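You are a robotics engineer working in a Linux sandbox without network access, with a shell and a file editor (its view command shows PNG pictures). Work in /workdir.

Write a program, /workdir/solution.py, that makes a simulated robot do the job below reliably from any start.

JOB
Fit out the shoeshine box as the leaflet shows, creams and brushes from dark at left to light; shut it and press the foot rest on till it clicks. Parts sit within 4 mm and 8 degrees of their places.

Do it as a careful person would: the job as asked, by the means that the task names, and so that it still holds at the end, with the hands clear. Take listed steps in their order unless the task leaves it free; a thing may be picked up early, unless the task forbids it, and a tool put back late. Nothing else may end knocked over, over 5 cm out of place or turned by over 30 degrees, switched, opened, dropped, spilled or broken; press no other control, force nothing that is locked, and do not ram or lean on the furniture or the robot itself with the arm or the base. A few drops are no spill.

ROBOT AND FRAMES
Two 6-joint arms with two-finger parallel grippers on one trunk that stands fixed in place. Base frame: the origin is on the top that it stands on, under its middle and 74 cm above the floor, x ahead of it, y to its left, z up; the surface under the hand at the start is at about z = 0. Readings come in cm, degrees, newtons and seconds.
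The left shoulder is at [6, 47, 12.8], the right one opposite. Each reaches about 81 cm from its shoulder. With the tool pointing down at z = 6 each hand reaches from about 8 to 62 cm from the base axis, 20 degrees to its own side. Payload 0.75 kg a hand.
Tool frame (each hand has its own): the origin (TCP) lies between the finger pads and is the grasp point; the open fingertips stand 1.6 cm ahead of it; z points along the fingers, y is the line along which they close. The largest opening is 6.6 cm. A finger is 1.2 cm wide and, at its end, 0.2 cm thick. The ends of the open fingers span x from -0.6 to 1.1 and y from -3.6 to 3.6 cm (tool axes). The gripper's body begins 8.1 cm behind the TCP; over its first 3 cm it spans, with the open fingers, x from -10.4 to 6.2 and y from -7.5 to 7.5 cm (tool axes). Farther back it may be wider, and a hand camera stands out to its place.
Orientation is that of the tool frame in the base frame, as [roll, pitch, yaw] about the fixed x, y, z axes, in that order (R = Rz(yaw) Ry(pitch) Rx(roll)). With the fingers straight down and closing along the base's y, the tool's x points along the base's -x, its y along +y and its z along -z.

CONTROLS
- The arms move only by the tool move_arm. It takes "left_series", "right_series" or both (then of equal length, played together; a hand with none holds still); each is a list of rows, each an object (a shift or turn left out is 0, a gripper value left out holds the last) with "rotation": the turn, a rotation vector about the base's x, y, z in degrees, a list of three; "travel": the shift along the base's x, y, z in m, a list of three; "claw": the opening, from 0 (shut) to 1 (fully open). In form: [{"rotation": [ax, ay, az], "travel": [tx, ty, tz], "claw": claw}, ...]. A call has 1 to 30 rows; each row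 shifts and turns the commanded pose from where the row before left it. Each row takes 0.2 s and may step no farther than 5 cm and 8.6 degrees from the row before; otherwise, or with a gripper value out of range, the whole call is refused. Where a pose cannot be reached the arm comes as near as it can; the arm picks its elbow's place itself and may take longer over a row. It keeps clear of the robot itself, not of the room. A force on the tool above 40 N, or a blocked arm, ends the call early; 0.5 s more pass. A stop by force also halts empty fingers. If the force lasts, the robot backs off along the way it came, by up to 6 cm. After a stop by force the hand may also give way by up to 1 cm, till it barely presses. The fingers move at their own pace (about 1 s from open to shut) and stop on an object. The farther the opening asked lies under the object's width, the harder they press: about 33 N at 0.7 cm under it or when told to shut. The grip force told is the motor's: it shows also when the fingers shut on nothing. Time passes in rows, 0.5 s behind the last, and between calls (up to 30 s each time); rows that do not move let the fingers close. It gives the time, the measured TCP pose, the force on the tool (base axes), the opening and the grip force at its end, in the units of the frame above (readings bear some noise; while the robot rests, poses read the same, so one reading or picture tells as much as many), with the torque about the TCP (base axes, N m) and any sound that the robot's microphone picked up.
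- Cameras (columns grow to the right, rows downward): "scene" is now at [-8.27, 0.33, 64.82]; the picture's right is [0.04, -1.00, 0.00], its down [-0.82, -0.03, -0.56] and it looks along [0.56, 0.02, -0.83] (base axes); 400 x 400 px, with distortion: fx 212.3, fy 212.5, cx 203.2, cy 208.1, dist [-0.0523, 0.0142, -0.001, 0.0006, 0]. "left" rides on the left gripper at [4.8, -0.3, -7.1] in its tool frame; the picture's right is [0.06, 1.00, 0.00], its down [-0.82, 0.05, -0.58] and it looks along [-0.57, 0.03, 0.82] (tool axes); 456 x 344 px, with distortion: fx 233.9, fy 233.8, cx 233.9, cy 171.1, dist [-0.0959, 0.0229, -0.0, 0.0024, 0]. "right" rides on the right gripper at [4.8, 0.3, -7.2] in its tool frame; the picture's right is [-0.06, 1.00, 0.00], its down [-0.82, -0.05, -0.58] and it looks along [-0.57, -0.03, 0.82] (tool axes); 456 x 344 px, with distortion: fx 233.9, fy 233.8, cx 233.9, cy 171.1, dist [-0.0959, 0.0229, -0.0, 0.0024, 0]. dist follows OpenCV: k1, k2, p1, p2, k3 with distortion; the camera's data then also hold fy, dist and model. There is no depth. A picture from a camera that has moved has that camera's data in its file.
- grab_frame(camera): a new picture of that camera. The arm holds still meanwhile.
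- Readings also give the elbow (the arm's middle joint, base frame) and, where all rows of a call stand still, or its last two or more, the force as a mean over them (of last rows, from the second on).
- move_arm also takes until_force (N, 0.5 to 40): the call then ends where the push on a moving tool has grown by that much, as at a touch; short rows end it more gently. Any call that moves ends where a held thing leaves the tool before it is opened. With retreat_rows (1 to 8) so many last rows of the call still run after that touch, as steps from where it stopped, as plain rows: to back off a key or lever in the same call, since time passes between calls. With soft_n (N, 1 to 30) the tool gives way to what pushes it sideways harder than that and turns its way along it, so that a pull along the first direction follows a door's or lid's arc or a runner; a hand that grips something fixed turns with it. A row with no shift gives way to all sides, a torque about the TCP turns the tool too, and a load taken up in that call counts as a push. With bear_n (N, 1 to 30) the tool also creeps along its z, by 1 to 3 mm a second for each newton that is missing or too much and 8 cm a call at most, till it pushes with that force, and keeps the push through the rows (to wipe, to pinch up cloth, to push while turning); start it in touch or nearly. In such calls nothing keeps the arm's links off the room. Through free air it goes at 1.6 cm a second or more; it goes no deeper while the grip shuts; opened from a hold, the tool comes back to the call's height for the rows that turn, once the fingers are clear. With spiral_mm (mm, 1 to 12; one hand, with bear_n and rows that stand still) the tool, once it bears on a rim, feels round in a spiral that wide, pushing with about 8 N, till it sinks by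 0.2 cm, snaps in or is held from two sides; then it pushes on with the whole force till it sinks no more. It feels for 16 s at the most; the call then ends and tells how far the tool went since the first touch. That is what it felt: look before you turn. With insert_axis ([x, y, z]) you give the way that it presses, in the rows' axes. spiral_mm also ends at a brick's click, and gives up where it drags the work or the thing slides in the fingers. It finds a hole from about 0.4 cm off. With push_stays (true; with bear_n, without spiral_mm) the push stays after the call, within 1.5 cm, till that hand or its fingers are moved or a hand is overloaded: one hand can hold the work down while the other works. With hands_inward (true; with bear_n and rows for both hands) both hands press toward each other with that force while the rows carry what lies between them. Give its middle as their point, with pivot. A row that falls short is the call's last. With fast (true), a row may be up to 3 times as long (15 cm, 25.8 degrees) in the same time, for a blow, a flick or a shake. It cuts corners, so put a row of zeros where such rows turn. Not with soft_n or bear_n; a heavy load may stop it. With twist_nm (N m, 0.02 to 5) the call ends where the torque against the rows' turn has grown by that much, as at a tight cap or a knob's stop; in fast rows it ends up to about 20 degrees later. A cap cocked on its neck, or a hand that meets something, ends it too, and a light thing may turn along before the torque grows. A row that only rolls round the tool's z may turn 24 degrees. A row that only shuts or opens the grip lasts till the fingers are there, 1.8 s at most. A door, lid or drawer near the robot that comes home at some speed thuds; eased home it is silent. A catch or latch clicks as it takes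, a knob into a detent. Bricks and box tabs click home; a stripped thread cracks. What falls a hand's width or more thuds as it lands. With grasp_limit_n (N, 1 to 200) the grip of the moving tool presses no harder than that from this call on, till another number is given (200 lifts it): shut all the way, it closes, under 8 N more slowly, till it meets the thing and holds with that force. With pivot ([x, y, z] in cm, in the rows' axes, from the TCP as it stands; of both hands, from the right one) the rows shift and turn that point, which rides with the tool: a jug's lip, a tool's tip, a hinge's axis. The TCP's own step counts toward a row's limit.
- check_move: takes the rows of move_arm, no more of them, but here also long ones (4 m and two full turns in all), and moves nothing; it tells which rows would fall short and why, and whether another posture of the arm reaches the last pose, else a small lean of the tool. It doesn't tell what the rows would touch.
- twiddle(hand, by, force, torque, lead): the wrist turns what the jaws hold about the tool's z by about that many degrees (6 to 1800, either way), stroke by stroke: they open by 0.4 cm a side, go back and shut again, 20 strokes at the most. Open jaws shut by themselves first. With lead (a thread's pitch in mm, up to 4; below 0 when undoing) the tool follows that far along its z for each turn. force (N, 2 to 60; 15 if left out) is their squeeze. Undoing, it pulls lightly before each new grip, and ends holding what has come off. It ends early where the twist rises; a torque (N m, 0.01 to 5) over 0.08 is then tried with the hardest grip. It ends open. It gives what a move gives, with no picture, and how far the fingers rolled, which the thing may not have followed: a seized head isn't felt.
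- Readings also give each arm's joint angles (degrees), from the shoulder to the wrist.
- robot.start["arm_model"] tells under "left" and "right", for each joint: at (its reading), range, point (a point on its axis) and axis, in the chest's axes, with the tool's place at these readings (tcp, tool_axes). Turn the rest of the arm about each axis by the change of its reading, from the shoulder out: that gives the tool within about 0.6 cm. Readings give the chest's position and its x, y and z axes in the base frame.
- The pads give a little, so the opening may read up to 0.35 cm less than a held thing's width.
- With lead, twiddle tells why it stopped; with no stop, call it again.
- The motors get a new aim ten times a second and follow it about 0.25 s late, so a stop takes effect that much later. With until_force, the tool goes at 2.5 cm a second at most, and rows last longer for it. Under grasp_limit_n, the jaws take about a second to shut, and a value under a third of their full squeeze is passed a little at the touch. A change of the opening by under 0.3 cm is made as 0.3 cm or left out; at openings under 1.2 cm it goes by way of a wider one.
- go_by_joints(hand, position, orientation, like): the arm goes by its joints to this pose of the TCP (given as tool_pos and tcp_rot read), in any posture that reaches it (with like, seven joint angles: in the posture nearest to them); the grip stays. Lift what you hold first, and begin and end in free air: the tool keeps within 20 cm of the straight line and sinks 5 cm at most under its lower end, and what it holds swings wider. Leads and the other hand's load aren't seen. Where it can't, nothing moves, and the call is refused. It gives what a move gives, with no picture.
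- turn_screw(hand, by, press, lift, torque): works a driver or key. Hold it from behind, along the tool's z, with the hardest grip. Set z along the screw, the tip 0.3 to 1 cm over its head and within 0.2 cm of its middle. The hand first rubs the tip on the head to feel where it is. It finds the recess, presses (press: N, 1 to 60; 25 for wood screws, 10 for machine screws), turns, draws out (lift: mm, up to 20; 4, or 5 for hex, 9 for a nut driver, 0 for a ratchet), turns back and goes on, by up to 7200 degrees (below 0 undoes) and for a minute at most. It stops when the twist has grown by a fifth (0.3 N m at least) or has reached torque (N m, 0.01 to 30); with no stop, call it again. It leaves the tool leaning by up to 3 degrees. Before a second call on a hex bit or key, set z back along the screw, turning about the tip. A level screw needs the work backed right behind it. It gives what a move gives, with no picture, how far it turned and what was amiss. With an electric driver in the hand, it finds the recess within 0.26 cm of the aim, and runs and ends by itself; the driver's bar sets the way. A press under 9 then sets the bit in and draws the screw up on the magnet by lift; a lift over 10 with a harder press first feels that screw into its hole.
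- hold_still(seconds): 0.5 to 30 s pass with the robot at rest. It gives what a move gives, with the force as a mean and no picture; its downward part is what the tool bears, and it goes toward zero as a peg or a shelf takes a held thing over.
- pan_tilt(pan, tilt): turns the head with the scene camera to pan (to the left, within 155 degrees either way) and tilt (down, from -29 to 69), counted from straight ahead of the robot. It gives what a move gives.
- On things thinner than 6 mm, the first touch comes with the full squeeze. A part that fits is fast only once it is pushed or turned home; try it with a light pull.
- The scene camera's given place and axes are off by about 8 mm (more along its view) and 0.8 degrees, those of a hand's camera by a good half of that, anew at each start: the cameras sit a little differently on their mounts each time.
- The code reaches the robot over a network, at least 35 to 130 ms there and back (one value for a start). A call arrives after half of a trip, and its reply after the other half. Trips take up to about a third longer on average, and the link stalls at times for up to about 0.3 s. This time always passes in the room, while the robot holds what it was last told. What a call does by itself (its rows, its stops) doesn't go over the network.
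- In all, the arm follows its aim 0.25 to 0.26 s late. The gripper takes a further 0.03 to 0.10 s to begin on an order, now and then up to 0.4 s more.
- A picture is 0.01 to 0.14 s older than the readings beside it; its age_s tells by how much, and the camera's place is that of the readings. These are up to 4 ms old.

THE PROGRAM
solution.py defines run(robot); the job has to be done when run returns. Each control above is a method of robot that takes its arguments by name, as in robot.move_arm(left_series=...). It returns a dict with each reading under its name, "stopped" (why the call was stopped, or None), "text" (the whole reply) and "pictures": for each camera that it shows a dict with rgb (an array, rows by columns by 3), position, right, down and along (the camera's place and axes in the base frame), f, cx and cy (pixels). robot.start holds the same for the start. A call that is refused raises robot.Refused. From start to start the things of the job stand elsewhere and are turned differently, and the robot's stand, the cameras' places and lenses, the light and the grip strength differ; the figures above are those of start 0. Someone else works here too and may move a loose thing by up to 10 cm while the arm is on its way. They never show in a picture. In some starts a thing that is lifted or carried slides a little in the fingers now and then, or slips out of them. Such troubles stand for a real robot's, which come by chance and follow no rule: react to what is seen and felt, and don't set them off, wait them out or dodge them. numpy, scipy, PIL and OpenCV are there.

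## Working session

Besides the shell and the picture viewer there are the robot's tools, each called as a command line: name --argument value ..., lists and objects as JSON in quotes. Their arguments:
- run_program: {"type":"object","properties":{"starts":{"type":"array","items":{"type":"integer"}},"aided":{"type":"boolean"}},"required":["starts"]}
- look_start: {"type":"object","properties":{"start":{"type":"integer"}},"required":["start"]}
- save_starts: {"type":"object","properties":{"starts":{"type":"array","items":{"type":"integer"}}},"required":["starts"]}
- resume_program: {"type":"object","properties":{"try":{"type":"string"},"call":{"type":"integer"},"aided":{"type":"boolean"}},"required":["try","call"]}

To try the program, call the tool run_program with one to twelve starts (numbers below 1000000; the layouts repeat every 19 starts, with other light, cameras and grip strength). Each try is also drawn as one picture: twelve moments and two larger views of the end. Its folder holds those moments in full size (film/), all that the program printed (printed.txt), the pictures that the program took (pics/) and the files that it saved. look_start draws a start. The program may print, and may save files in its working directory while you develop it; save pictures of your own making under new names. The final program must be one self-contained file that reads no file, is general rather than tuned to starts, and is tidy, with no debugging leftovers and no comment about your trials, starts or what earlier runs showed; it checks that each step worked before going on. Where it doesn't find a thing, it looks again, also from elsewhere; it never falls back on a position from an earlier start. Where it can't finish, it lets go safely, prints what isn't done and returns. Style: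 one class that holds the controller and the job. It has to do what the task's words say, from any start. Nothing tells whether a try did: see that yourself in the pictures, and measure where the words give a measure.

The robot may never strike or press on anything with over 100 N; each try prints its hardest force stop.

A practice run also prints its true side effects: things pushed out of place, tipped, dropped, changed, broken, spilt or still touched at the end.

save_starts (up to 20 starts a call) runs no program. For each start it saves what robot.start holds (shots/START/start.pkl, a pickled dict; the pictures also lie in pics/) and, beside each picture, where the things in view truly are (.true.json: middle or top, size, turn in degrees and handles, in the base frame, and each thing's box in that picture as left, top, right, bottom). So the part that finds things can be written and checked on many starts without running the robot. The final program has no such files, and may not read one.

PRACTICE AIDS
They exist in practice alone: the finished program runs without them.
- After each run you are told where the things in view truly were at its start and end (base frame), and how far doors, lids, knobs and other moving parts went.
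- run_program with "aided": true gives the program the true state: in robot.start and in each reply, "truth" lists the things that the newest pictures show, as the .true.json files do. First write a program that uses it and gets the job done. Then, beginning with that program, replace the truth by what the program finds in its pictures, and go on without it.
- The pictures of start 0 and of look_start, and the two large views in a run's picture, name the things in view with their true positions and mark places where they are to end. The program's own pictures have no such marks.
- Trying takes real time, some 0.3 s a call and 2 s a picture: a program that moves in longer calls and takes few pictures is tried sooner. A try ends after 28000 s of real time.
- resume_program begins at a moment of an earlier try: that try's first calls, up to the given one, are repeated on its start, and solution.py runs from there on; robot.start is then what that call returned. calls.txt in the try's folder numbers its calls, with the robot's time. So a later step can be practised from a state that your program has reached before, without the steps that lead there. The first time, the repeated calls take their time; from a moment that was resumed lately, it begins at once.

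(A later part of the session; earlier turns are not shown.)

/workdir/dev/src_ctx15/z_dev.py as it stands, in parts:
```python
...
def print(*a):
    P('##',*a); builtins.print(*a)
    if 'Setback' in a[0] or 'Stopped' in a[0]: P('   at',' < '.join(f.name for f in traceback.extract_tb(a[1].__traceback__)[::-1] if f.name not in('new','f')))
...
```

run_program --starts '[87,88,102,76,77,68,71,500,501,502,503,508]' --aided true

```text
start 87: the program ran to its end; ended at 73 s after 26 calls; force stops 0; side effects: none; picture: runs/035_start87/film.png
truly, at the start (base frame, cm): long divider middle [63.0, -1.0, 2.9], turned 90.0 degrees; short divider middle [39.0, 21.0, 2.9], turned 90.0 degrees; short divider middle [39.0, 26.0, 2.9], turned 90.0 degrees; short divider middle [39.0, 31.0, 2.9], turned 90.0 degrees; black shoe cream middle [49.0, 30.5, 3.5], turned 90.0 degrees; brown shoe cream middle [49.0, 38.5, 3.5], turned 90.0 degrees; white shoe cream middle [49.0, 22.5, 3.5], turned 90.0 degrees; black shine brush middle [63.2, 37.5, 2.6], turned 90.0 degrees; cream shine brush middle [56.0, 37.5, 2.6], turned 90.0 degrees; round dauber middle [56.5, 21.0, 5.5], turned 90.0 degrees; round dauber middle [56.5, 27.0, 5.5], turned 90.0 degrees; shoe horn middle [39.0, 39.0, 6.2], turned 90.0 degrees; shoeshine lid middle [50.5, -29.8, 3.7], turned 180.0 degrees; foot rest middle [63.3, 23.1, 2.3], turned 90.0 degrees; shoeshine box leaflet middle [21.3, 5.2, 13.3], turned 87.0 degrees; shoeshine box middle [47.0, -0.2, 4.6], turned 90.0 degrees
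truly, at the end (base frame, cm): long divider middle [63.0, -1.0, 2.9], turned 90.0 degrees; short divider middle [39.0, 21.0, 2.9], turned 90.0 degrees; short divider middle [39.0, 26.0, 2.9], turned 90.0 degrees; short divider middle [39.0, 31.0, 2.9], turned 90.0 degrees; black shoe cream middle [49.0, 30.5, 3.5], turned 90.0 degrees; brown shoe cream middle [49.0, 38.5, 3.5], turned 90.0 degrees; white shoe cream middle [49.0, 22.5, 3.5], turned 90.0 degrees; black shine brush middle [63.2, 37.5, 2.6], turned 90.0 degrees; cream shine brush middle [56.0, 37.5, 2.6], turned 90.0 degrees; round dauber middle [56.5, 21.0, 5.5], turned 90.0 degrees; round dauber middle [56.5, 27.0, 5.5], turned 90.0 degrees; shoe horn middle [39.0, 39.0, 6.2], turned 90.0 degrees; shoeshine lid middle [50.5, -29.8, 3.7], turned 180.0 degrees; foot rest middle [63.3, 23.1, 2.3], turned 90.0 degrees; yellow t-shirt middle [32.6, -56.4, 3.2], its own corners (two of the hem, then the upper outer ends) [[41.4, -55.6, 0.2], [34.1, -56.9, 0.1], [28.1, -46.6, 0.1], [38.5, -64.0, 0.1]], the middle of its top edge [23.9, -54.1, 0.2], 22% lying open

start 88: the program ran to its end; ended at 65 s after 24 calls; force stops 0; side effects: none; picture: runs/035_start88/film.png
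truly, at the start (base frame, cm): long divider middle [63.0, -1.0, 2.9], turned 90.0 degrees; short divider middle [39.0, 21.0, 2.9], turned 90.0 degrees; short divider middle [39.0, 26.0, 2.9], turned 90.0 degrees; short divider middle [39.0, 31.0, 2.9], turned 90.0 degrees; black shoe cream middle [49.0, 30.5, 3.5], turned 90.0 degrees; brown shoe cream middle [49.0, 38.5, 3.5], turned 90.0 degrees; white shoe cream middle [49.0, 22.5, 3.5], turned 90.0 degrees; black shine brush middle [63.2, 37.5, 2.6], turned 90.0 degrees; cream shine brush middle [56.0, 37.5, 2.6], turned 90.0 degrees; round dauber middle [56.5, 21.0, 5.5], turned 90.0 degrees; round dauber middle [56.5, 27.0, 5.5], turned 90.0 degrees; shoe horn middle [39.0, 39.0, 6.2], turned 90.0 degrees; shoeshine lid middle [50.5, -29.8, 3.7], turned 180.0 degrees; foot rest middle [63.3, 23.1, 2.3], turned 90.0 degrees; shoeshine box middle [47.0, -0.2, 4.6], turned 90.0 degrees; shoeshine box leaflet middle [19.5, 10.4, 13.3], turned 93.0 degrees
truly, at the end (base frame, cm): long divider middle [63.0, -1.0, 2.9], turned 90.0 degrees; short divider middle [39.0, 21.0, 2.9], turned 90.0 degrees; short divider middle [39.0, 26.0, 2.9], turned 90.0 degrees; short divider middle [39.0, 31.0, 2.9], turned 90.0 degrees; black shoe cream middle [49.0, 30.5, 3.5], turned 90.0 degrees; brown shoe cream middle [49.0, 38.5, 3.5], turned 90.0 degrees; white shoe cream middle [49.0, 22.5, 3.5], turned 90.0 degrees; black shine brush middle [63.2, 37.5, 2.6], turned 90.0 degrees; cream shine brush middle [56.0, 37.5, 2.6], turned 90.0 degrees; round dauber middle [56.5, 21.0, 5.5], turned 90.0 degrees; round dauber middle [56.5, 27.0, 5.5], turned 90.0 degrees; shoe horn middle [39.0, 39.0, 6.2], turned 90.0 degrees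; shoeshine lid middle [50.5, -29.8, 3.7], turned 180.0 degrees; foot rest middle [63.3, 23.1, 2.3], turned 90.0 degrees; yellow t-shirt middle [32.6, -56.4, 3.2], its own corners (two of the hem, then the upper outer ends) [[41.4, -55.6, 0.2], [34.1, -56.9, 0.1], [28.1, -46.6, 0.1], [38.5, -64.0, 0.1]], the middle of its top edge [23.9, -54.1, 0.2], 22% lying open; shoeshine box leaflet middle [19.5, 10.4, 13.3], turned 93.0 degrees

start 102: the program ran to its end; ended at 84 s after 30 calls; force stops 0; side effects: none; picture: runs/035_start102/film.png
truly, at the start (base frame, cm): long divider middle [63.0, -1.0, 2.9], turned 90.0 degrees; short divider middle [39.0, 21.0, 2.9], turned 90.0 degrees; short divider middle [39.0, 26.0, 2.9], turned 90.0 degrees; short divider middle [39.0, 31.0, 2.9], turned 90.0 degrees; black shoe cream middle [49.0, 30.5, 3.5], turned 90.0 degrees; brown shoe cream middle [49.0, 38.5, 3.5], turned 90.0 degrees; white shoe cream middle [49.0, 22.5, 3.5], turned 90.0 degrees; black shine brush middle [63.2, 37.5, 2.6], turned 90.0 degrees; cream shine brush middle [56.0, 37.5, 2.6], turned 90.0 degrees; round dauber middle [56.5, 21.0, 5.5], turned 90.0 degrees; round dauber middle [56.5, 27.0, 5.5], turned 90.0 degrees; shoe horn middle [39.0, 39.0, 6.2], turned 90.0 degrees; shoeshine lid middle [50.5, -29.8, 3.7], turned 180.0 degrees; foot rest middle [63.3, 23.1, 2.3], turned 90.0 degrees; shoeshine box middle [47.0, -0.2, 4.6], turned 90.0 degrees; shoeshine box leaflet middle [20.3, 9.5, 13.3], turned 87.0 degrees
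truly, at the end (base frame, cm): long divider middle [63.0, -1.0, 2.9], turned 90.0 degrees; short divider middle [39.0, 21.0, 2.9], turned 90.0 degrees; short divider middle [39.0, 26.0, 2.9], turned 90.0 degrees; short divider middle [39.0, 31.0, 2.9], turned 90.0 degrees; black shoe cream middle [49.0, 30.5, 3.5], turned 90.0 degrees; brown shoe cream middle [49.0, 38.5, 3.5], turned 90.0 degrees; white shoe cream middle [49.0, 22.5, 3.5], turned 90.0 degrees; black shine brush middle [63.2, 37.5, 2.6], turned 90.0 degrees; cream shine brush middle [56.0, 37.5, 2.6], turned 90.0 degrees; round dauber middle [56.5, 21.0, 5.5], turned 90.0 degrees; round dauber middle [56.5, 27.0, 5.5], turned 90.0 degrees; shoe horn middle [39.0, 39.0, 6.2], turned 90.0 degrees; shoeshine lid middle [50.5, -29.8, 3.7], turned 180.0 degrees; foot rest middle [63.3, 23.1, 2.3], turned 90.0 degrees; shoeshine box leaflet middle [20.3, 9.5, 13.3], turned 87.0 degrees; yellow t-shirt middle [32.6, -56.4, 3.2], its own corners (two of the hem, then the upper outer ends) [[41.4, -55.6, 0.2], [34.1, -56.9, 0.1], [28.1, -46.6, 0.1], [38.5, -64.0, 0.1]], the middle of its top edge [23.9, -54.1, 0.2], 22% lying open

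start 76: the program ran to its end; ended at 80 s after 31 calls; force stops 0; side effects: none; picture: runs/035_start76/film.png
truly, at the start (base frame, cm): long divider middle [63.0, -1.0, 2.9], turned 90.0 degrees; short divider middle [39.0, 21.0, 2.9], turned 90.0 degrees; short divider middle [39.0, 26.0, 2.9], turned 90.0 degrees; short divider middle [39.0, 31.0, 2.9], turned 90.0 degrees; black shoe cream middle [49.0, 30.5, 3.5], turned 90.0 degrees; brown shoe cream middle [49.0, 38.5, 3.5], turned 90.0 degrees; white shoe cream middle [49.0, 22.5, 3.5], turned 90.0 degrees; black shine brush middle [63.2, 37.5, 2.6], turned 90.0 degrees; cream shine brush middle [56.0, 37.5, 2.6], turned 90.0 degrees; round dauber middle [56.5, 21.0, 5.5], turned 90.0 degrees; round dauber middle [56.5, 27.0, 5.5], turned 90.0 degrees; shoe horn middle [39.0, 39.0, 6.2], turned 90.0 degrees; shoeshine lid middle [50.5, -29.8, 3.7], turned 180.0 degrees; foot rest middle [63.3, 23.1, 2.3], turned 90.0 degrees; shoeshine box leaflet middle [19.7, 5.7, 13.3], turned 84.0 degrees; shoeshine box middle [47.0, -0.2, 4.6], turned 90.0 degrees
truly, at the end (base frame, cm): long divider middle [63.0, -1.0, 2.9], turned 90.0 degrees; short divider middle [39.0, 21.0, 2.9], turned 90.0 degrees; short divider middle [39.0, 26.0, 2.9], turned 90.0 degrees; short divider middle [39.0, 31.0, 2.9], turned 90.0 degrees; black shoe cream middle [49.0, 30.5, 3.5], turned 90.0 degrees; brown shoe cream middle [49.0, 38.5, 3.5], turned 90.0 degrees; white shoe cream middle [49.0, 22.5, 3.5], turned 90.0 degrees; black shine brush middle [63.2, 37.5, 2.6], turned 90.0 degrees; cream shine brush middle [56.0, 37.5, 2.6], turned 90.0 degrees; round dauber middle [56.5, 21.0,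 5.5], turned 90.0 degrees; round dauber middle [56.5, 27.0, 5.5], turned 90.0 degrees; shoe horn middle [39.0, 39.0, 6.2], turned 90.0 degrees; shoeshine lid middle [50.5, -29.8, 3.7], turned 180.0 degrees; foot rest middle [63.3, 23.1, 2.3], turned 90.0 degrees; shoeshine box leaflet middle [19.7, 5.7, 13.3], turned 84.0 degrees; shoeshine box middle [47.0, -0.2, 4.6], turned 90.0 degrees

start 77: the program ran to its end; ended at 94 s after 32 calls; force stops 0; side effects: none; picture: runs/035_start77/film.png
truly, at the start (base frame, cm): long divider middle [63.0, -1.0, 2.9], turned 90.0 degrees; short divider middle [39.0, 21.0, 2.9], turned 90.0 degrees; short divider middle [39.0, 26.0, 2.9], turned 90.0 degrees; short divider middle [39.0, 31.0, 2.9], turned 90.0 degrees; black shoe cream middle [49.0, 30.5, 3.5], turned 90.0 degrees; brown shoe cream middle [49.0, 38.5, 3.5], turned 90.0 degrees; white shoe cream middle [49.0, 22.5, 3.5], turned 90.0 degrees; black shine brush middle [63.2, 37.5, 2.6], turned 90.0 degrees; cream shine brush middle [56.0, 37.5, 2.6], turned 90.0 degrees; round dauber middle [56.5, 21.0, 5.5], turned 90.0 degrees; round dauber middle [56.5, 27.0, 5.5], turned 90.0 degrees; shoe horn middle [39.0, 39.0, 6.2], turned 90.0 degrees; shoeshine lid middle [50.5, -29.8, 3.7], turned 180.0 degrees; foot rest middle [63.3, 23.1, 2.3], turned 90.0 degrees; shoeshine box middle [47.0, -0.2, 4.6], turned 90.0 degrees; shoeshine box leaflet middle [19.6, 9.7, 13.3], turned 87.0 degrees
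truly, at the end (base frame, cm): long divider middle [63.0, -1.0, 2.9], turned 90.0 degrees; short divider middle [39.0, 21.0, 2.9], turned 90.0 degrees; short divider middle [39.0, 26.0, 2.9], turned 90.0 degrees; short divider middle [39.0, 31.0, 2.9], turned 90.0 degrees; black shoe cream middle [49.0, 30.5, 3.5], turned 90.0 degrees; brown shoe cream middle [49.0, 38.5, 3.5], turned 90.0 degrees; white shoe cream middle [49.0, 22.5, 3.5], turned 90.0 degrees; black shine brush middle [63.2, 37.5, 2.6], turned 90.0 degrees; cream shine brush middle [56.0, 37.5, 2.6], turned 90.0 degrees; round dauber middle [56.5, 21.0, 5.5], turned 90.0 degrees; round dauber middle [56.5, 27.0, 5.5], turned 90.0 degrees; shoe horn middle [39.0, 39.0, 6.2], turned 90.0 degrees; shoeshine lid middle [50.5, -29.8, 3.7], turned 180.0 degrees; foot rest middle [63.3, 23.1, 2.3], turned 90.0 degrees; shoeshine box leaflet middle [19.6, 9.7, 13.3], turned 87.0 degrees; shoeshine box middle [47.0, -0.2, 4.6], turned 90.0 degrees

start 68: the program ran to its end; ended at 74 s after 29 calls; force stops 0; side effects: none; picture: runs/035_start68/film.png
truly, at the start (base frame, cm): long divider middle [63.0, -1.0, 2.9], turned 90.0 degrees; short divider middle [39.0, 21.0, 2.9], turned 90.0 degrees; short divider middle [39.0, 26.0, 2.9], turned 90.0 degrees; short divider middle [39.0, 31.0, 2.9], turned 90.0 degrees; black shoe cream middle [49.0, 30.5, 3.5], turned 90.0 degrees; brown shoe cream middle [49.0, 38.5, 3.5], turned 90.0 degrees; white shoe cream middle [49.0, 22.5, 3.5], turned 90.0 degrees; black shine brush middle [63.2, 37.5, 2.6], turned 90.0 degrees; cream shine brush middle [56.0, 37.5, 2.6], turned 90.0 degrees; round dauber middle [56.5, 21.0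, 5.5], turned 90.0 degrees; round dauber middle [56.5, 27.0, 5.5], turned 90.0 degrees; shoe horn middle [39.0, 39.0, 6.2], turned 90.0 degrees; shoeshine lid middle [50.5, -29.8, 3.7], turned 180.0 degrees; foot rest middle [63.3, 23.1, 2.3], turned 90.0 degrees; shoeshine box leaflet middle [21.3, 5.2, 13.3], turned 87.0 degrees; shoeshine box middle [47.0, -0.2, 4.6], turned 90.0 degrees
truly, at the end (base frame, cm): long divider middle [63.0, -1.0, 2.9], turned 90.0 degrees; short divider middle [39.0, 21.0, 2.9], turned 90.0 degrees; short divider middle [39.0, 26.0, 2.9], turned 90.0 degrees; short divider middle [39.0, 31.0, 2.9], turned 90.0 degrees; black shoe cream middle [49.0, 30.5, 3.5], turned 90.0 degrees; brown shoe cream middle [49.0, 38.5, 3.5], turned 90.0 degrees; white shoe cream middle [49.0, 22.5, 3.5], turned 90.0 degrees; black shine brush middle [63.2, 37.5, 2.6], turned 90.0 degrees; cream shine brush middle [56.0, 37.5, 2.6], turned 90.0 degrees; round dauber middle [56.5, 21.0, 5.5], turned 90.0 degrees; round dauber middle [56.5, 27.0, 5.5], turned 90.0 degrees; shoe horn middle [39.0, 39.0, 6.2], turned 90.0 degrees; shoeshine lid middle [50.5, -29.8, 3.7], turned 180.0 degrees; foot rest middle [63.3, 23.1, 2.3], turned 90.0 degrees; shoeshine box leaflet middle [21.3, 5.2, 13.3], turned 87.0 degrees; shoeshine box middle [47.0, -0.2, 4.6], turned 90.0 degrees

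start 71: the program ran to its end; ended at 64 s after 24 calls; force stops 0; side effects: none; picture: runs/035_start71/film.png
truly, at the start (base frame, cm): long divider middle [63.0, -1.0, 2.9], turned 90.0 degrees; short divider middle [39.0, 21.0, 2.9], turned 90.0 degrees; short divider middle [39.0, 26.0, 2.9], turned 90.0 degrees; short divider middle [39.0, 31.0, 2.9], turned 90.0 degrees; black shoe cream middle [49.0, 30.5, 3.5], turned 90.0 degrees; brown shoe cream middle [49.0, 38.5, 3.5], turned 90.0 degrees; white shoe cream middle [49.0, 22.5, 3.5], turned 90.0 degrees; black shine brush middle [63.2, 37.5, 2.6], turned 90.0 degrees; cream shine brush middle [56.0, 37.5, 2.6], turned 90.0 degrees; round dauber middle [56.5, 21.0, 5.5], turned 90.0 degrees; round dauber middle [56.5, 27.0, 5.5], turned 90.0 degrees; shoe horn middle [39.0, 39.0, 6.2], turned 90.0 degrees; shoeshine lid middle [50.5, -29.8, 3.7], turned 180.0 degrees; foot rest middle [63.3, 23.1, 2.3], turned 90.0 degrees; shoeshine box leaflet middle [20.3, 1.9, 13.3], turned 86.0 degrees; shoeshine box middle [47.0, -0.2, 4.6], turned 90.0 degrees
truly, at the end (base frame, cm): long divider middle [63.0, -1.0, 2.9], turned 90.0 degrees; short divider middle [39.0, 21.0, 2.9], turned 90.0 degrees; short divider middle [39.0, 26.0, 2.9], turned 90.0 degrees; short divider middle [39.0, 31.0, 2.9], turned 90.0 degrees; black shoe cream middle [49.0, 30.5, 3.5], turned 90.0 degrees; brown shoe cream middle [49.0, 38.5, 3.5], turned 90.0 degrees; white shoe cream middle [49.0, 22.5, 3.5], turned 90.0 degrees; black shine brush middle [63.2, 37.5, 2.6], turned 90.0 degrees; cream shine brush middle [56.0, 37.5, 2.6], turned 90.0 degrees; round dauber middle [56.5, 21.0,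 5.5], turned 90.0 degrees; round dauber middle [56.5, 27.0, 5.5], turned 90.0 degrees; shoe horn middle [39.0, 39.0, 6.2], turned 90.0 degrees; shoeshine lid middle [50.5, -29.8, 3.7], turned 180.0 degrees; foot rest middle [63.3, 23.1, 2.3], turned 90.0 degrees; yellow t-shirt middle [32.6, -56.4, 3.2], its own corners (two of the hem, then the upper outer ends) [[41.4, -55.6, 0.2], [34.1, -56.9, 0.1], [28.1, -46.6, 0.1], [38.5, -64.0, 0.1]], the middle of its top edge [23.9, -54.1, 0.2], 22% lying open; blue work board middle [50.5, 4.0, 1.6], turned 90.0 degrees

start 500: the program ran to its end; ended at 76 s after 29 calls; force stops 0; side effects: none; picture: runs/035_start500/film.png
truly, at the start (base frame, cm): long divider middle [63.0, -1.0, 2.9], turned 90.0 degrees; short divider middle [39.0, 21.0, 2.9], turned 90.0 degrees; short divider middle [39.0, 26.0, 2.9], turned 90.0 degrees; short divider middle [39.0, 31.0, 2.9], turned 90.0 degrees; black shoe cream middle [49.0, 30.5, 3.5], turned 90.0 degrees; brown shoe cream middle [49.0, 38.5, 3.5], turned 90.0 degrees; white shoe cream middle [49.0, 22.5, 3.5], turned 90.0 degrees; black shine brush middle [63.2, 37.5, 2.6], turned 90.0 degrees; cream shine brush middle [56.0, 37.5, 2.6], turned 90.0 degrees; round dauber middle [56.5, 21.0, 5.5], turned 90.0 degrees; round dauber middle [56.5, 27.0, 5.5], turned 90.0 degrees; shoe horn middle [39.0, 39.0, 6.2], turned 90.0 degrees; shoeshine lid middle [50.5, -29.8, 3.7], turned 180.0 degrees; foot rest middle [63.3, 23.1, 2.3], turned 90.0 degrees; shoeshine box leaflet middle [19.2, 3.2, 13.3], turned 94.0 degrees; shoeshine box middle [47.0, -0.2, 4.6], turned 90.0 degrees
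truly, at the end (base frame, cm): long divider middle [63.0, -1.0, 2.9], turned 90.0 degrees; short divider middle [39.0, 21.0, 2.9], turned 90.0 degrees; short divider middle [39.0, 26.0, 2.9], turned 90.0 degrees; short divider middle [39.0, 31.0, 2.9], turned 90.0 degrees; black shoe cream middle [49.0, 30.5, 3.5], turned 90.0 degrees; brown shoe cream middle [49.0, 38.5, 3.5], turned 90.0 degrees; white shoe cream middle [49.0, 22.5, 3.5], turned 90.0 degrees; black shine brush middle [63.2, 37.5, 2.6], turned 90.0 degrees; cream shine brush middle [56.0, 37.5, 2.6], turned 90.0 degrees; round dauber middle [56.5, 21.0, 5.5], turned 90.0 degrees; round dauber middle [56.5, 27.0, 5.5], turned 90.0 degrees; shoe horn middle [39.0, 39.0, 6.2], turned 90.0 degrees; shoeshine lid middle [50.5, -29.8, 3.7], turned 180.0 degrees; foot rest middle [63.3, 23.1, 2.3], turned 90.0 degrees; yellow t-shirt middle [32.6, -56.4, 3.2], its own corners (two of the hem, then the upper outer ends) [[41.4, -55.6, 0.2], [34.1, -56.9, 0.1], [28.1, -46.6, 0.1], [38.5, -64.0, 0.1]], the middle of its top edge [23.9, -54.1, 0.2], 22% lying open

start 501: the program ran to its end; ended at 74 s after 26 calls; force stops 0; side effects: none; picture: runs/035_start501/film.png
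truly, at the start (base frame, cm): long divider middle [63.0, -1.0, 2.9], turned 90.0 degrees; short divider middle [39.0, 21.0, 2.9], turned 90.0 degrees; short divider middle [39.0, 26.0, 2.9], turned 90.0 degrees; short divider middle [39.0, 31.0, 2.9], turned 90.0 degrees; black shoe cream middle [49.0, 30.5, 3.5], turned 90.0 degrees; brown shoe cream middle [49.0, 38.5, 3.5], turned 90.0 degrees; white shoe cream middle [49.0, 22.5, 3.5], turned 90.0 degrees; black shine brush middle [63.2, 37.5, 2.6], turned 90.0 degrees; cream shine brush middle [56.0, 37.5, 2.6], turned 90.0 degrees; round dauber middle [56.5, 21.0, 5.5], turned 90.0 degrees; round dauber middle [56.5, 27.0, 5.5], turned 90.0 degrees; shoe horn middle [39.0, 39.0, 6.2], turned 90.0 degrees; shoeshine lid middle [50.5, -29.8, 3.7], turned 180.0 degrees; foot rest middle [63.3, 23.1, 2.3], turned 90.0 degrees; shoeshine box leaflet middle [20.3, 9.5, 13.3], turned 87.0 degrees; shoeshine box middle [47.0, -0.2, 4.6], turned 90.0 degrees
truly, at the end (base frame, cm): long divider middle [63.0, -1.0, 2.9], turned 90.0 degrees; short divider middle [39.0, 21.0, 2.9], turned 90.0 degrees; short divider middle [39.0, 26.0, 2.9], turned 90.0 degrees; short divider middle [39.0, 31.0, 2.9], turned 90.0 degrees; black shoe cream middle [49.0, 30.5, 3.5], turned 90.0 degrees; brown shoe cream middle [49.0, 38.5, 3.5], turned 90.0 degrees; white shoe cream middle [49.0, 22.5, 3.5], turned 90.0 degrees; black shine brush middle [63.2, 37.5, 2.6], turned 90.0 degrees; cream shine brush middle [56.0, 37.5, 2.6], turned 90.0 degrees; round dauber middle [56.5, 21.0, 5.5], turned 90.0 degrees; round dauber middle [56.5, 27.0, 5.5], turned 90.0 degrees; shoe horn middle [39.0, 39.0, 6.2], turned 90.0 degrees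; shoeshine lid middle [50.5, -29.8, 3.7], turned 180.0 degrees; foot rest middle [63.3, 23.1, 2.3], turned 90.0 degrees; shoeshine box leaflet middle [20.3, 9.5, 13.3], turned 87.0 degrees; shoeshine box middle [47.0, -0.2, 4.6], turned 90.0 degrees

start 502: the program ran to its end; ended at 71 s after 27 calls; force stops 0; side effects: none; picture: runs/035_start502/film.png
truly, at the start (base frame, cm): long divider middle [63.0, -1.0, 2.9], turned 90.0 degrees; short divider middle [39.0, 21.0, 2.9], turned 90.0 degrees; short divider middle [39.0, 26.0, 2.9], turned 90.0 degrees; short divider middle [39.0, 31.0, 2.9], turned 90.0 degrees; black shoe cream middle [49.0, 30.5, 3.5], turned 90.0 degrees; brown shoe cream middle [49.0, 38.5, 3.5], turned 90.0 degrees; white shoe cream middle [49.0, 22.5, 3.5], turned 90.0 degrees; black shine brush middle [63.2, 37.5, 2.6], turned 90.0 degrees; cream shine brush middle [56.0, 37.5, 2.6], turned 90.0 degrees; round dauber middle [56.5, 21.0, 5.5], turned 90.0 degrees; round dauber middle [56.5, 27.0, 5.5], turned 90.0 degrees; shoe horn middle [39.0, 39.0, 6.2], turned 90.0 degrees; shoeshine lid middle [50.5, -29.8, 3.7], turned 180.0 degrees; foot rest middle [63.3, 23.2, 2.3], turned 90.0 degrees; shoeshine box leaflet middle [20.9, 13.5, 13.3], turned 92.0 degrees; shoeshine box middle [47.0, -0.2, 4.6], turned 90.0 degrees
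truly, at the end (base frame, cm): long divider middle [63.0, -1.0, 2.9], turned 90.0 degrees; short divider middle [39.0, 21.0, 2.9], turned 90.0 degrees; short divider middle [39.0, 26.0, 2.9], turned 90.0 degrees; short divider middle [39.0, 31.0, 2.9], turned 90.0 degrees; black shoe cream middle [49.0, 30.5, 3.5], turned 90.0 degrees; brown shoe cream middle [49.0, 38.5, 3.5], turned 90.0 degrees; white shoe cream middle [49.0, 22.5, 3.5], turned 90.0 degrees; black shine brush middle [63.2, 37.5, 2.6], turned 90.0 degrees; cream shine brush middle [56.0, 37.5, 2.6], turned 90.0 degrees; round dauber middle [56.5, 21.0, 5.5], turned 90.0 degrees; round dauber middle [56.5, 27.0, 5.5], turned 90.0 degrees; shoe horn middle [39.0, 39.0, 6.2], turned 90.0 degrees; shoeshine lid middle [50.5, -29.8, 3.7], turned 180.0 degrees; foot rest middle [63.3, 23.2, 2.3], turned 90.0 degrees; shoeshine box middle [47.0, -0.2, 4.6], turned 90.0 degrees; blue work board middle [50.5, 4.0, 1.6], turned 90.0 degrees

start 503: the program ran to its end; ended at 101 s after 35 calls; force stops 0; side effects: none; picture: runs/035_start503/film.png
truly, at the start (base frame, cm): long divider middle [63.0, -1.0, 2.9], turned 90.0 degrees; short divider middle [39.0, 21.0, 2.9], turned 90.0 degrees; short divider middle [39.0, 26.0, 2.9], turned 90.0 degrees; short divider middle [39.0, 31.0, 2.9], turned 90.0 degrees; black shoe cream middle [49.0, 30.5, 3.5], turned 90.0 degrees; brown shoe cream middle [49.0, 38.5, 3.5], turned 90.0 degrees; white shoe cream middle [49.0, 22.5, 3.5], turned 90.0 degrees; black shine brush middle [63.2, 37.5, 2.6], turned 90.0 degrees; cream shine brush middle [56.0, 37.5, 2.6], turned 90.0 degrees; round dauber middle [56.5, 21.0, 5.5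], turned 90.0 degrees; round dauber middle [56.5, 27.0, 5.5], turned 90.0 degrees; shoe horn middle [39.0, 39.0, 6.2], turned 90.0 degrees; shoeshine lid middle [50.5, -29.8, 3.7], turned 180.0 degrees; foot rest middle [63.3, 23.1, 2.3], turned 90.0 degrees; shoeshine box leaflet middle [16.7, 3.8, 13.3], turned 87.0 degrees; shoeshine box middle [47.0, -0.2, 4.6], turned 90.0 degrees
truly, at the end (base frame, cm): long divider middle [63.0, -1.0, 2.9], turned 90.0 degrees; short divider middle [39.0, 21.0, 2.9], turned 90.0 degrees; short divider middle [39.0, 26.0, 2.9], turned 90.0 degrees; short divider middle [39.0, 31.0, 2.9], turned 90.0 degrees; black shoe cream middle [49.0, 30.5, 3.5], turned 90.0 degrees; brown shoe cream middle [49.0, 38.5, 3.5], turned 90.0 degrees; white shoe cream middle [49.0, 22.5, 3.5], turned 90.0 degrees; black shine brush middle [63.2, 37.5, 2.6], turned 90.0 degrees; cream shine brush middle [56.0, 37.5, 2.6], turned 90.0 degrees; round dauber middle [56.5, 21.0, 5.5], turned 90.0 degrees; round dauber middle [56.5, 27.0, 5.5], turned 90.0 degrees; shoe horn middle [39.0, 39.0, 6.2], turned 90.0 degrees; shoeshine lid middle [50.5, -29.8, 3.7], turned 180.0 degrees; foot rest middle [63.3, 23.1, 2.3], turned 90.0 degrees; shoeshine box middle [47.0, -0.2, 4.6], turned 90.0 degrees; blue work board middle [50.5, 4.0, 1.6], turned 90.0 degrees
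Setback: the pictures do not agree on: board, box

start 508: the program ran to its end; ended at 60 s after 22 calls; force stops 0; side effects: none; picture: runs/035_start508/film.png
truly, at the start (base frame, cm): long divider middle [63.0, -1.0, 2.9], turned 90.0 degrees; short divider middle [39.0, 21.0, 2.9], turned 90.0 degrees; short divider middle [39.0, 26.0, 2.9], turned 90.0 degrees; short divider middle [39.0, 31.0, 2.9], turned 90.0 degrees; black shoe cream middle [49.0, 30.5, 3.5], turned 90.0 degrees; brown shoe cream middle [49.0, 38.5, 3.5], turned 90.0 degrees; white shoe cream middle [49.0, 22.5, 3.5], turned 90.0 degrees; black shine brush middle [63.2, 37.5, 2.6], turned 90.0 degrees; cream shine brush middle [56.0, 37.5, 2.6], turned 90.0 degrees; round dauber middle [56.5, 21.0, 5.5], turned 90.0 degrees; round dauber middle [56.5, 27.0, 5.5], turned 90.0 degrees; shoe horn middle [39.0, 39.0, 6.2], turned 90.0 degrees; shoeshine lid middle [50.5, -29.8, 3.7], turned 180.0 degrees; foot rest middle [63.3, 23.1, 2.3], turned 90.0 degrees; shoeshine box leaflet middle [20.3, 1.9, 13.3], turned 86.0 degrees; shoeshine box middle [47.0, -0.2, 4.6], turned 90.0 degrees
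truly, at the end (base frame, cm): long divider middle [63.0, -1.0, 2.9], turned 90.0 degrees; short divider middle [39.0, 21.0, 2.9], turned 90.0 degrees; short divider middle [39.0, 26.0, 2.9], turned 90.0 degrees; short divider middle [39.0, 31.0, 2.9], turned 90.0 degrees; black shoe cream middle [49.0, 30.5, 3.5], turned 90.0 degrees; brown shoe cream middle [49.0, 38.5, 3.5], turned 90.0 degrees; white shoe cream middle [49.0, 22.5, 3.5], turned 90.0 degrees; black shine brush middle [63.2, 37.5, 2.6], turned 90.0 degrees; cream shine brush middle [56.0, 37.5, 2.6], turned 90.0 degrees; round dauber middle [56.5, 21.0, 5.5], turned 90.0 degrees; round dauber middle [56.5, 27.0, 5.5], turned 90.0 degrees; shoe horn middle [39.0, 39.0, 6.2], turned 90.0 degrees; shoeshine lid middle [50.5, -29.8, 3.7], turned 180.0 degrees; foot rest middle [63.3, 23.1, 2.3], turned 90.0 degrees; yellow t-shirt middle [32.6, -56.4, 3.2], its own corners (two of the hem, then the upper outer ends) [[41.4, -55.6, 0.2], [34.1, -56.9, 0.1], [28.1, -46.6, 0.1], [38.5, -64.0, 0.1]], the middle of its top edge [23.9, -54.1, 0.2], 22% lying open; blue work board middle [50.5, 4.0, 1.6], turned 90.0 degrees
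```

```bash
cd /workdir; cat > dev/s1.py <<'E'
# survey errors vs nominal truth
import glob,re,sys,numpy as np
TR={'long divider':[(63,-1,0)],'short divider':[(39,21,90),(39,26,90),(39,31,90)],'black cream':[(49,30.5,None)],'brown cream':[(49,38.5,None)],'white cream':[(49,22.5,None)],'black brush':[(63.2,37.5,0)],'cream brush':[(56,37.5,0)],'dauber':[(56.5,21,None),(56.5,27,None)],'shoe horn':[(39,39,0)],'lid':[(50.5,-29.8,90)],'foot rest':[(63.3,23.1,0)],'box':[(47,-.5,0)]}
for f in sorted(glob.glob(f'/workdir/runs/{sys.argv[1]}_start*/dev.txt')):
    out=[];E=[]
    for l in open(f):
        m=re.match(r' found (.*) \[(.*)\] votes (.*)',l)
        if m and m[1] in TR:
            v=[float(x) for x in m[2].split()]; t=min(TR[m[1]],key=lambda t:np.hypot(t[0]-v[0],t[1]-v[1])); e=np.hypot(t[0]-v[0],t[1]-v[1]); a=0 if t[2] is None else (v[2]-t[2]+180)%360-180
            E.append(e)
            if e>1 or abs(a)>3: out.append('%s %.1f %.0f'%(m[1],e,a))
    print(f.split('/')[-2],len(E),'max %.1f'%max(E),out)
E
python3 dev/s1.py 035; sed -n 4,12p runs/035_start503/dev.txt | cut -c1-150
```

```text
035_start102 15 max 0.4 []
035_start500 15 max 0.7 []
035_start501 15 max 0.2 []
035_start502 15 max 0.3 []
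035_start503 15 max 1.1 ['long divider 1.1 1', 'shoe horn 0.7 4', 'black brush 1.0 1']
035_start508 15 max 0.3 []
035_start68 15 max 0.8 ['short divider 0.6 179']
035_start71 15 max 0.6 []
035_start76 15 max 0.6 []
035_start77 15 max 0.5 []
035_start87 15 max 0.9 []
035_start88 15 max 0.4 []
  look 8 scene box [] | None None bad: []
 adopt 8 scene board [53.2  5.7 -0.   0.  -0.   0.6] q0.64 g1.2 sh1.00 sc63
 adopt 8 scene leaflet [18.2  4.7  0.  -0.  -0.  -2.2] q0.52 g3.8 sh1.00 sc77
 adopt 8 scene box [49.6  0.1  0.9  0.   0.   1.4] q0.65 g2.1 sh1.00 sc52
 adopt 8 scene lid [ 53.3 -29.7   0.9  -0.   -0.   90.1] q0.72 g2.4 sh1.00 sc55
  look 10 left box 0.37 | None None bad: ['lid']
  look 12 left box 0.00 | None None bad: ['board', 'box']
## Setback: the pictures do not agree on: board, box
   at take_stock < survey < recover < work
```

```bash
cd /workdir && cat src/a_geo.py src/b_model.py
```

```text
"""Fit out the shoeshine box with two arms.

Lengths are in cm and angles in degrees; poses are 4 x 4 matrices. One Kalman
filter holds the poses of all things and the errors of the arms and cameras.
It is fed by fitting the edges of small solid models to the pictures. Grasps,
hand-overs and paths are searched against the same models.
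"""
from collections import Counter
from functools import lru_cache
from types import SimpleNamespace

import cv2
import numpy as np
from scipy.linalg import block_diag
from scipy.spatial import ConvexHull
from scipy.spatial.transform import Rotation

HANDS = ("left", "right")
X, Y, Z = np.eye(3)


# ---------------------------------------------------------------- geometry

def pose(rotation=np.eye(3), position=(0, 0, 0)):
    rotation, position = np.asarray(rotation, float), np.asarray(position, float)
    T = np.zeros(np.broadcast_shapes(rotation.shape[:-2], position.shape[:-1]) + (4, 4))
    T[..., :3, :3], T[..., :3, 3], T[..., 3, 3] = rotation, position, 1
    return T


def turn(axis, degrees):
    """Rotation matrices about the coordinate axis 0, 1 or 2."""
    angle = np.radians(degrees)
    R = np.zeros(np.shape(angle) + (3, 3))
    i, j = (axis + 1) % 3, (axis + 2) % 3
    R[..., axis, axis] = 1
    R[..., i, i] = R[..., j, j] = np.cos(angle)
    R[..., j, i], R[..., i, j] = np.sin(angle), -np.sin(angle)
    return R


def at(x=0.0, y=0.0, z=0.0, yaw=0.0):
    return pose(turn(2, yaw), (x, y, z))


def inv(T):
    R = np.swapaxes(T[..., :3, :3], -1, -2)
    return pose(R, -(R @ T[..., :3, 3:])[..., 0])


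def apply(T, points):
    return points @ np.swapaxes(T[..., :3, :3], -1, -2) + T[..., None, :3, 3]


def shifted(T, step):
    return pose(position=step) @ T


def motion(v):
    """The pose of a small motion: a shift and a rotation vector."""
    return pose(Rotation.from_rotvec(v[3:], degrees=True).as_matrix(), v[:3])


def twist(T):
    return np.r_[T[:3, 3], Rotation.from_matrix(T[:3, :3]).as_rotvec(degrees=True)]


def adjoint(T):
    """Carries small motions from the frame T to the frame that T is given in."""
    R, A = T[:3, :3], np.zeros((6, 6))
    A[:3, :3] = A[3:, 3:] = R
    A[:3, 3:] = np.radians(np.cross(T[:3, 3], R.T).T)
    return A


def spread(doubt, frame=at()):
    """The covariance of small motions whose parts are independent in the given frame."""
    root = adjoint(frame) * np.array(doubt)
    return root @ root.T


def unit(v):
    return v / np.maximum(norm(v), 1e-9)[..., None]


def norm(v):
    return np.linalg.norm(v, axis=-1)


def angle_between(a, b):
    return np.degrees(np.arccos(np.clip((unit(a) * unit(b)).sum(-1), -1, 1)))


# -------------------------------------------------------------- kinematics

CRANK = 11.23  # the elbow sits this far ahead of the upper arm's beam


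def arm_geometry(model, chest):
    """The shoulder's place and the lengths of the links; the listed third joint does not move."""
    points = np.array(model["point"])
    return SimpleNamespace(shoulder=points[1] + chest, upper=norm(points[3] - points[1]),
                           fore=norm(points[5] - points[3]), hand=norm(model["tcp"] - points[5]))


def links(arm, q):
    """Poses of the upper arm, the forearm and the tool for joint angles q."""
    R1 = turn(2, q[..., 0]) @ turn(1, q[..., 1])
    R2 = R1 @ turn(1, q[..., 2] - 90)
    R3 = R2 @ turn(0, q[..., 3]) @ turn(1, q[..., 4]) @ turn(0, q[..., 5]) @ turn(1, 90)
    elbow = arm.shoulder + arm.upper * R1 @ turn(1, CRANK)[:, 2]
    tip = elbow + arm.fore * R2[..., 0] + arm.hand * R3[..., 2]
    return pose(R1, arm.shoulder), pose(R2, elbow), pose(R3, tip)


def solve(arm, T):
    """Joint angles for tool poses, with the elbow up and the wrist bent down."""
    wrist = T[..., :3, 3] - arm.hand * T[..., :3, 2] - arm.shoulder
    azimuth = np.degrees(np.arctan2(wrist[..., 1], wrist[..., 0]))
    cosine = (norm(wrist) ** 2 - arm.upper ** 2 - arm.fore ** 2) / (2 * arm.upper * arm.fore)
    bend = np.arccos(np.clip(cosine, -1, 1))
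    slope = (np.arctan2(norm(wrist[..., :2]), wrist[..., 2])
             - np.arctan2(arm.fore * np.sin(bend), arm.upper + arm.fore * np.cos(bend)))
    shoulder, elbow = np.degrees(slope) - CRANK, np.degrees(bend) + CRANK
    forearm = turn(2, azimuth) @ turn(1, shoulder + elbow - 90)
    M = np.swapaxes(forearm, -1, -2) @ T[..., :3, :3] @ turn(1, -90)
    hand = (np.arctan2(M[..., 1, 0], -M[..., 2, 0]), np.arccos(np.clip(M[..., 0, 0], -1, 1)),
            np.arctan2(M[..., 0, 1], M[..., 0, 2]))
    return np.stack([azimuth, shoulder, elbow, *np.degrees(hand)], -1)


# ------------------------------------------------------------ solid models

(BLUE, TABLE, WOOD, PALE, BLACK, BROWN, WHITE, CREAM, GREY, RED, ORANGE, BRASS,
 CARD, HOLE, ROBOT) = range(15)
UNKNOWN = -1
BOARD_TOP = 0.9


def solid(corners, colour, form="hull", step=0.4):
    """A convex body: its planes, and samples of its edges with both face normals."""
    corners = np.array(corners, float)
    hull = ConvexHull(corners)
    planes, face = np.unique(np.round(hull.equations, 5) + 0.0, axis=0, return_inverse=True)
    normals, samples = planes[face.ravel(), :3], []
    for i, (triangle, neighbours) in enumerate(zip(hull.simplices, hull.neighbors)):
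        for k, j in enumerate(neighbours):
            if j > i and normals[i] @ normals[j] < 0.9999:
                a, b = corners[np.delete(triangle, k)]
                count = max(1, round(norm(b - a) / step))
                samples += [(a + (b - a) * (n + 0.5) / count, unit(b - a), normals[i], normals[j])
                            for n in range(count)]
    low, high = corners.min(0), corners.max(0)
    return SimpleNamespace(planes=planes, samples=np.array(samples), colour=colour, form=form,
                           triangles=corners[hull.simplices], normals=normals,
                           centre=(low + high) / 2, half=(high - low) / 2,
                           radius=norm(corners - (low + high) / 2).max())


def span(a):
    return (-a, a) if np.isscalar(a) else a


def spots(xs, ys, zs):
    return [(x, y, z) for x in xs for y in ys for z in zs]


def block(x, y, z, colour, step=0.4):
    return solid(spots(span(x), span(y), span(z)), colour, "block", step)


def drum(radius, z, colour, x=0.0, y=0.0, bevels=(0.0, 0.0)):
    low, high = bevels
    rings = [(radius - low, z[0]), (radius, z[0] + low), (radius, z[1] - high), (radius - high, z[1])]
    corners = [(x + r * np.cos(a), y + r * np.sin(a), h)
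               for a in np.radians(range(0, 360, 15)) for r, h in rings]
    return solid(corners, colour, "drum")


def shape(solids, painted=()):
    """A rigid body of several solids; painted ones are seen but have no bulk."""
    low = np.min([s.centre - s.half for s in solids], 0)
    high = np.max([s.centre + s.half for s in solids], 0)
    seen = [*solids, *painted]
    return SimpleNamespace(solids=solids, seen=seen, samples=np.vstack([s.samples for s in seen]),
                           corners=np.unique(np.vstack([s.triangles for s in solids]).reshape(-1, 3), axis=0),
                           centre=(low + high) / 2, half=(high - low) / 2)


def ribs(x, y, z, along):
    """The two ribs of a groove for a divider that runs along x or y."""
    sides = (np.array([-0.85, -0.35]), np.array([0.35, 0.85]))
    if along == "x":
        return [block(x, y + side, z, PALE) for side in sides]
    return [block(x + side, y, z, PALE) for side in sides]


def box_shape():
    z, rib = (0.8, 7.4), (0.8, 4.8)
    return shape(
        [block(8.4, 12.9, (0, 0.8), WOOD), block((-8.4, -7.5), 12.9, z, WOOD),
         block((7.5, 8.4), 12.9, z, WOOD), block(7.5, (-12.9, -12), z, WOOD),
         block(7.5, (12, 12.9), z, WOOD), block(2.8, (-15.9, -12.9), (0, 4), WOOD),
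         block(5.5, (12.9, 16.5), (0, 3), WOOD),
         *ribs(0, (-12, -11.3), rib, "y"), *ribs(0, (11.3, 12), rib, "y"),
         *ribs((6.8, 7.5), 0, rib, "x"), *ribs((-7.5, -6.8), 4, rib, "x"),
         *ribs((-7.5, -6.8), -4, rib, "x")],
        [block(1.6, (-15.15, -14.55), (3.9, 4.01), HOLE),
         *(drum(0.65, (2.9, 3.01), HOLE, x, 14.9) for x in (-3.2, 3.2))])


def jar_shape(colour):
    return shape([drum(2.29, (0, 0.9), colour, bevels=(0.12, 0)), drum(2.32, (0.9, 3.0), PALE),
                  drum(2.29, (3.0, 3.7), colour), drum(2.35, (3.7, 5.2), colour, bevels=(0, 0.1))])


def brush_shape(colour, bristles):
    bulges = 0.45 * unit(np.array(spots(*[(-1, 0, 1)] * 3)))
    back = (np.array(spots((-1.55, 1.55), (-4.55, 4.55), (2.22, 2.95)))[:, None] + bulges).reshape(-1, 3)
    tufts = spots(span(1.6), span(4.32), (0, 1.77)) + spots(span(1.42), span(4.5), (0, 1.77))
    return shape([solid(back, colour, "block"), solid(tufts, bristles, "block")])


def foot_shape():
    outline = ((1.2, -5.65), (1.76, -5.1), (2.55, 2.4), (1.94, 4.56), (0.63, 5.65))
    plate = [(s * x, y, z) for s in (-1, 1) for x, y in outline for z in (1.6, 2.1)]
    return shape([block(2, (-3.6, 3.35), (0, 1.6), GREY), solid(plate, GREY),
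                  block(1.9, (-2.25, -1.75), (2.1, 2.7), GREY)])


def horn_shape():
    outline = ((1.5, 0), (1.5, 2.9), (0.89, 9.9), (0.38, 10.5))
    return shape([solid([(s * x, y, z) for s in (-1, 1) for y in (-0.2, 0.2)
                         for x, z in outline], RED)])


def leaflet_shape():
    sheet = apply(pose(turn(1, -28), (8.7, 0, 0.2)),
                  np.array([(x, y, z) for x in span(0.2) for y in span(21) for z in (0, 29.7)]))
    struts = [[(x, y + d, z) for x, z in ((8.5, 0.3), (-7.5, 0.3), (-1.8, 19.5)) for d in (-0.15, 0.15)]
              for y in (-12.5, 12.5)]
    return shape([solid(sheet, CARD, "slab", step=1), block(9.65, 21, (0, 0.3), CARD, step=1),
                  *(solid(strut, CARD, step=1) for strut in struts)])


def divider_stand(at_y):
    return shape([block(x, (y - 0.5, y + 0.5), (0, 1.1), PALE)
                  for x in ((-1.02, -0.35), (0.35, 1.02)) for y in (-at_y, at_y)])


SHAPES = {
    "table": shape([block((-12, 69), 72, (-3, 0), TABLE, step=50)]),
    "board": shape([block(16.5, 43, (0, BOARD_TOP), BLUE, step=1)]),
    "leaflet": leaflet_shape(),
    "box": box_shape(),
    "lid": shape([block(8.4, 12.9, (0.55, 1.25), WOOD), block(7.4, 11.9, (0, 0.55), WOOD),
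                  block(2, 3.45, (1.25, 4.45), WOOD),
                  *(drum(0.37, (4.45, 5.5), BRASS, 0, y, (0, 0.1)) for y in (-2, 2))]),
    "long divider": shape([block(0.3, 11.9, (0, 4), PALE), *ribs((0.3, 1), 0, (0, 3.9), "x"),
                           *ribs((-1, -0.3), 4, (0, 3.9), "x"),
                           *ribs((-1, -0.3), -4, (0, 3.9), "x")]),
    "short divider": shape([block(0.3, 3.5, (0, 4), PALE)]),
    "black cream": jar_shape(BLACK),
    "brown cream": jar_shape(BROWN),
    "white cream": jar_shape(WHITE),
    "black brush": brush_shape(BLACK, BLACK),
    "cream brush": brush_shape(CREAM, PALE),
    "foot rest": foot_shape(),
    "dauber": shape([drum(0.6, (0, 6.2), ORANGE), drum(1.24, (6.23, 7.52), ORANGE),
                     drum(1.19, (7.52, 9.1), GREY, bevels=(0, 0.22))]),
    "shoe horn": horn_shape(),
}
STANDS = {
    "long divider": divider_stand(9.5),
    "short divider": divider_stand(2.5),
    "dauber": shape([drum(1.3, (0, 2), PALE)]),
    "shoe horn": shape([block(2.3, 1, (0, 2.1), PALE)]),
}
# Room that is left alone: over the board while things on it are unknown, and the table beside it.
OVER_BOARD = shape([block(16.5, 43, (0, 11.5), UNKNOWN, step=50)])
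BESIDE_BOARD = shape([block(25, y, (0, 7), UNKNOWN, step=50) for y in ((-80, -49), (49, 80))])

# Sections of a finger: z, the range in x, and the range in y from its tip's pad outward.
FINGER = np.array([(1.6, -0.11, 0.89, 0.0, 0.15), (-4.4, -2.3, 2.1, 0.62, 2.75),
                   (-8.1, -2.3, 2.1, 0.3, 2.2)])
PINCH = np.array([0.35, 0, 1.1])  # the middle of the fingers' hold, in the tool frame
TIP = np.array([0.39, 0, 1.6])
WIDEST = 6.61
PALM = (((-2, 2), (-7.5, 7.5), (-10.3, -8.1)), ((-10.4, -2), (-2.4, 2.4), (-13, -8.3)),
        ((2, 6.2), (-1.6, 1.6), (-11, -8.3)), ((-3, 3), (-3, 3), (-22, -10.3)))
UPPER_ARM = (((-2.3, 2.3), (-3, 3), (5, 32.3)), ((1, 8.2), (-5, 5), (27.7, 32.3)))
FOREARM = (((0, 30), (-2.7, 2.7), (-2.5, 2.5)), ((-1.5, 7), (-5.2, 5.2), (-1.6, 1.6)))


@lru_cache(maxsize=256)
def fingers_shape(width, grown=0.0, sections=3):
    """The fingers at an opening, in the tool frame."""
    sections = FINGER[:sections] + grown * np.array([1, -1, 1, -1, 1])
    fingers = [solid([(x, side * (width / 2 + y), z) for z, *s in sections for x in s[:2] for y in s[2:]],
                     ROBOT, step=0.25) for side in (-1, 1)]
    knuckles = [block((0, 2.75), side * (width / 2 + np.array([1, 4.5])), (-7, -4.05), ROBOT) for side in (-1, 1)]
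    return shape(fingers, knuckles if grown else ())


@lru_cache(maxsize=16)
def link_shape(blocks, grown=0.0):
    return shape([block(*(np.add(side, (-grown, grown)) for side in sides), ROBOT, step=50)
                  for sides in blocks])


def filling(blocks):
    """Balls (x, y, z, radius) that fill some blocks, with small ones along their edges."""
    balls = []
    for sides in blocks:
        low, high = np.array(sides, float).T
        radius = (high - low).min() / 2
        axes = [np.linspace(a + radius, b - radius, max(2, int((b - a) / radius / 1.3 + 0.3)))
                if b - a > 2.6 * radius else [(a + b) / 2] for a, b in zip(low, high)]
        balls += [(*centre, 1.1 * radius) for centre in spots(*axes)]
        core = block(*np.add(sides, (0.6, -0.6)), ROBOT, step=3)
        balls += [(*centre, 0.8) for centre in core.samples[:, 0]]
    return np.array(balls)


def finger_filling():
    """Balls along the finger on the +y side, its pad at y = 0."""
    balls = []
    for z in (1.5, 1.1, 0.6, 0.1, -0.5, -1.1, -1.8, -2.6, -3.5, -4.4, -5.6, -7):
        x0, x1, y0, y1 = (np.interp(-z, -FINGER[:, 0], column) for column in FINGER[:, 1:].T)
        radius = (y1 - y0) / 2
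        balls += [(x, y0 + radius, z, radius) for x in np.linspace(x0 + radius, x1 - radius, 3)]
        balls += [(x, y1 - 0.08, z, 0.08) for x in (x0 + 0.08, x1 - 0.08)]
    return np.array(balls)


FINGER_BALLS, PALM_BALLS = finger_filling(), filling(PALM)
UPPER_BALLS, FORE_BALLS = filling(UPPER_ARM), filling(FOREARM)


def finger_balls(width):
    """The balls of both fingers, one set for each opening given."""
    finger = FINGER_BALLS + np.asarray(width)[..., None, None] * (0, 0.5, 0, 0)
    return np.concatenate([finger, finger * (1, -1, 1, 1)], -2)


def outline(body, count=120):
    """Some points on a body's edges, as balls of no size."""
    points = body.samples[::max(1, len(body.samples) // count), 0]
    return np.c_[points, np.zeros(len(points))]


def distance(body, points):
    """Signed distance of points from a solid; for a hull, a lower bound of it."""
    if body.form in ("hull", "slab"):
        d = points @ body.planes[:, :3].T + body.planes[:, 3]
    else:
        d = np.abs(points - body.centre) - body.half
    if body.form == "hull":
        return d.max(-1)
    if body.form == "drum":
        d = np.c_[norm(points[:, :2] - body.centre[:2]) - body.half[0], d[:, 2]]
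    return norm(np.maximum(d, 0)) + np.minimum(d.max(-1), 0)


def clearance(obstacles, poses, balls, limit):
    """For each pose, the room (up to limit) between its balls and a list of (shape, pose)."""
    centres = apply(poses, balls[..., :3])
    points = centres.reshape(-1, 3)
    radii = np.broadcast_to(balls[..., 3], centres.shape[:-1]).ravel()
    room = np.full(len(points), float(limit))
    columns, reach = np.ascontiguousarray(points.T), radii + limit
    for body, T in obstacles:
        centre, half = apply(T, body.centre)[0], np.abs(T[:3, :3]) @ body.half
        near = np.nonzero(np.abs(columns[2] - centre[2]) < half[2] + reach)[0]
        for k in (1, 0):
            near = near[np.abs(columns[k, near] - centre[k]) < half[k] + reach[near]]
        local, size, far = (points[near] - T[:3, 3]) @ T[:3, :3], radii[near], reach[near]
        for part in body.solids if len(near) else ():
            k = part.half.argmin()
            close = np.nonzero(np.abs(local[:, k] - part.centre[k]) < part.half[k] + far)[0]
            gap = distance(part, local[close]) - size[close]
            room[near[close]] = np.minimum(room[near[close]], gap)
    return room.reshape(centres.shape[:-1]).min(-1)


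def gap_between(obstacles, body, poses, limit):
    """For each pose of a body, the room between it and the obstacles, from all the edges of both."""
    points = np.vstack([apply(T, other.samples[:, 0]) for other, T in obstacles])
    return np.minimum(clearance(obstacles, poses, outline(body, len(body.samples)), limit),
                      clearance([(body, at())], inv(poses), np.c_[points, np.zeros(len(points))], limit))
```

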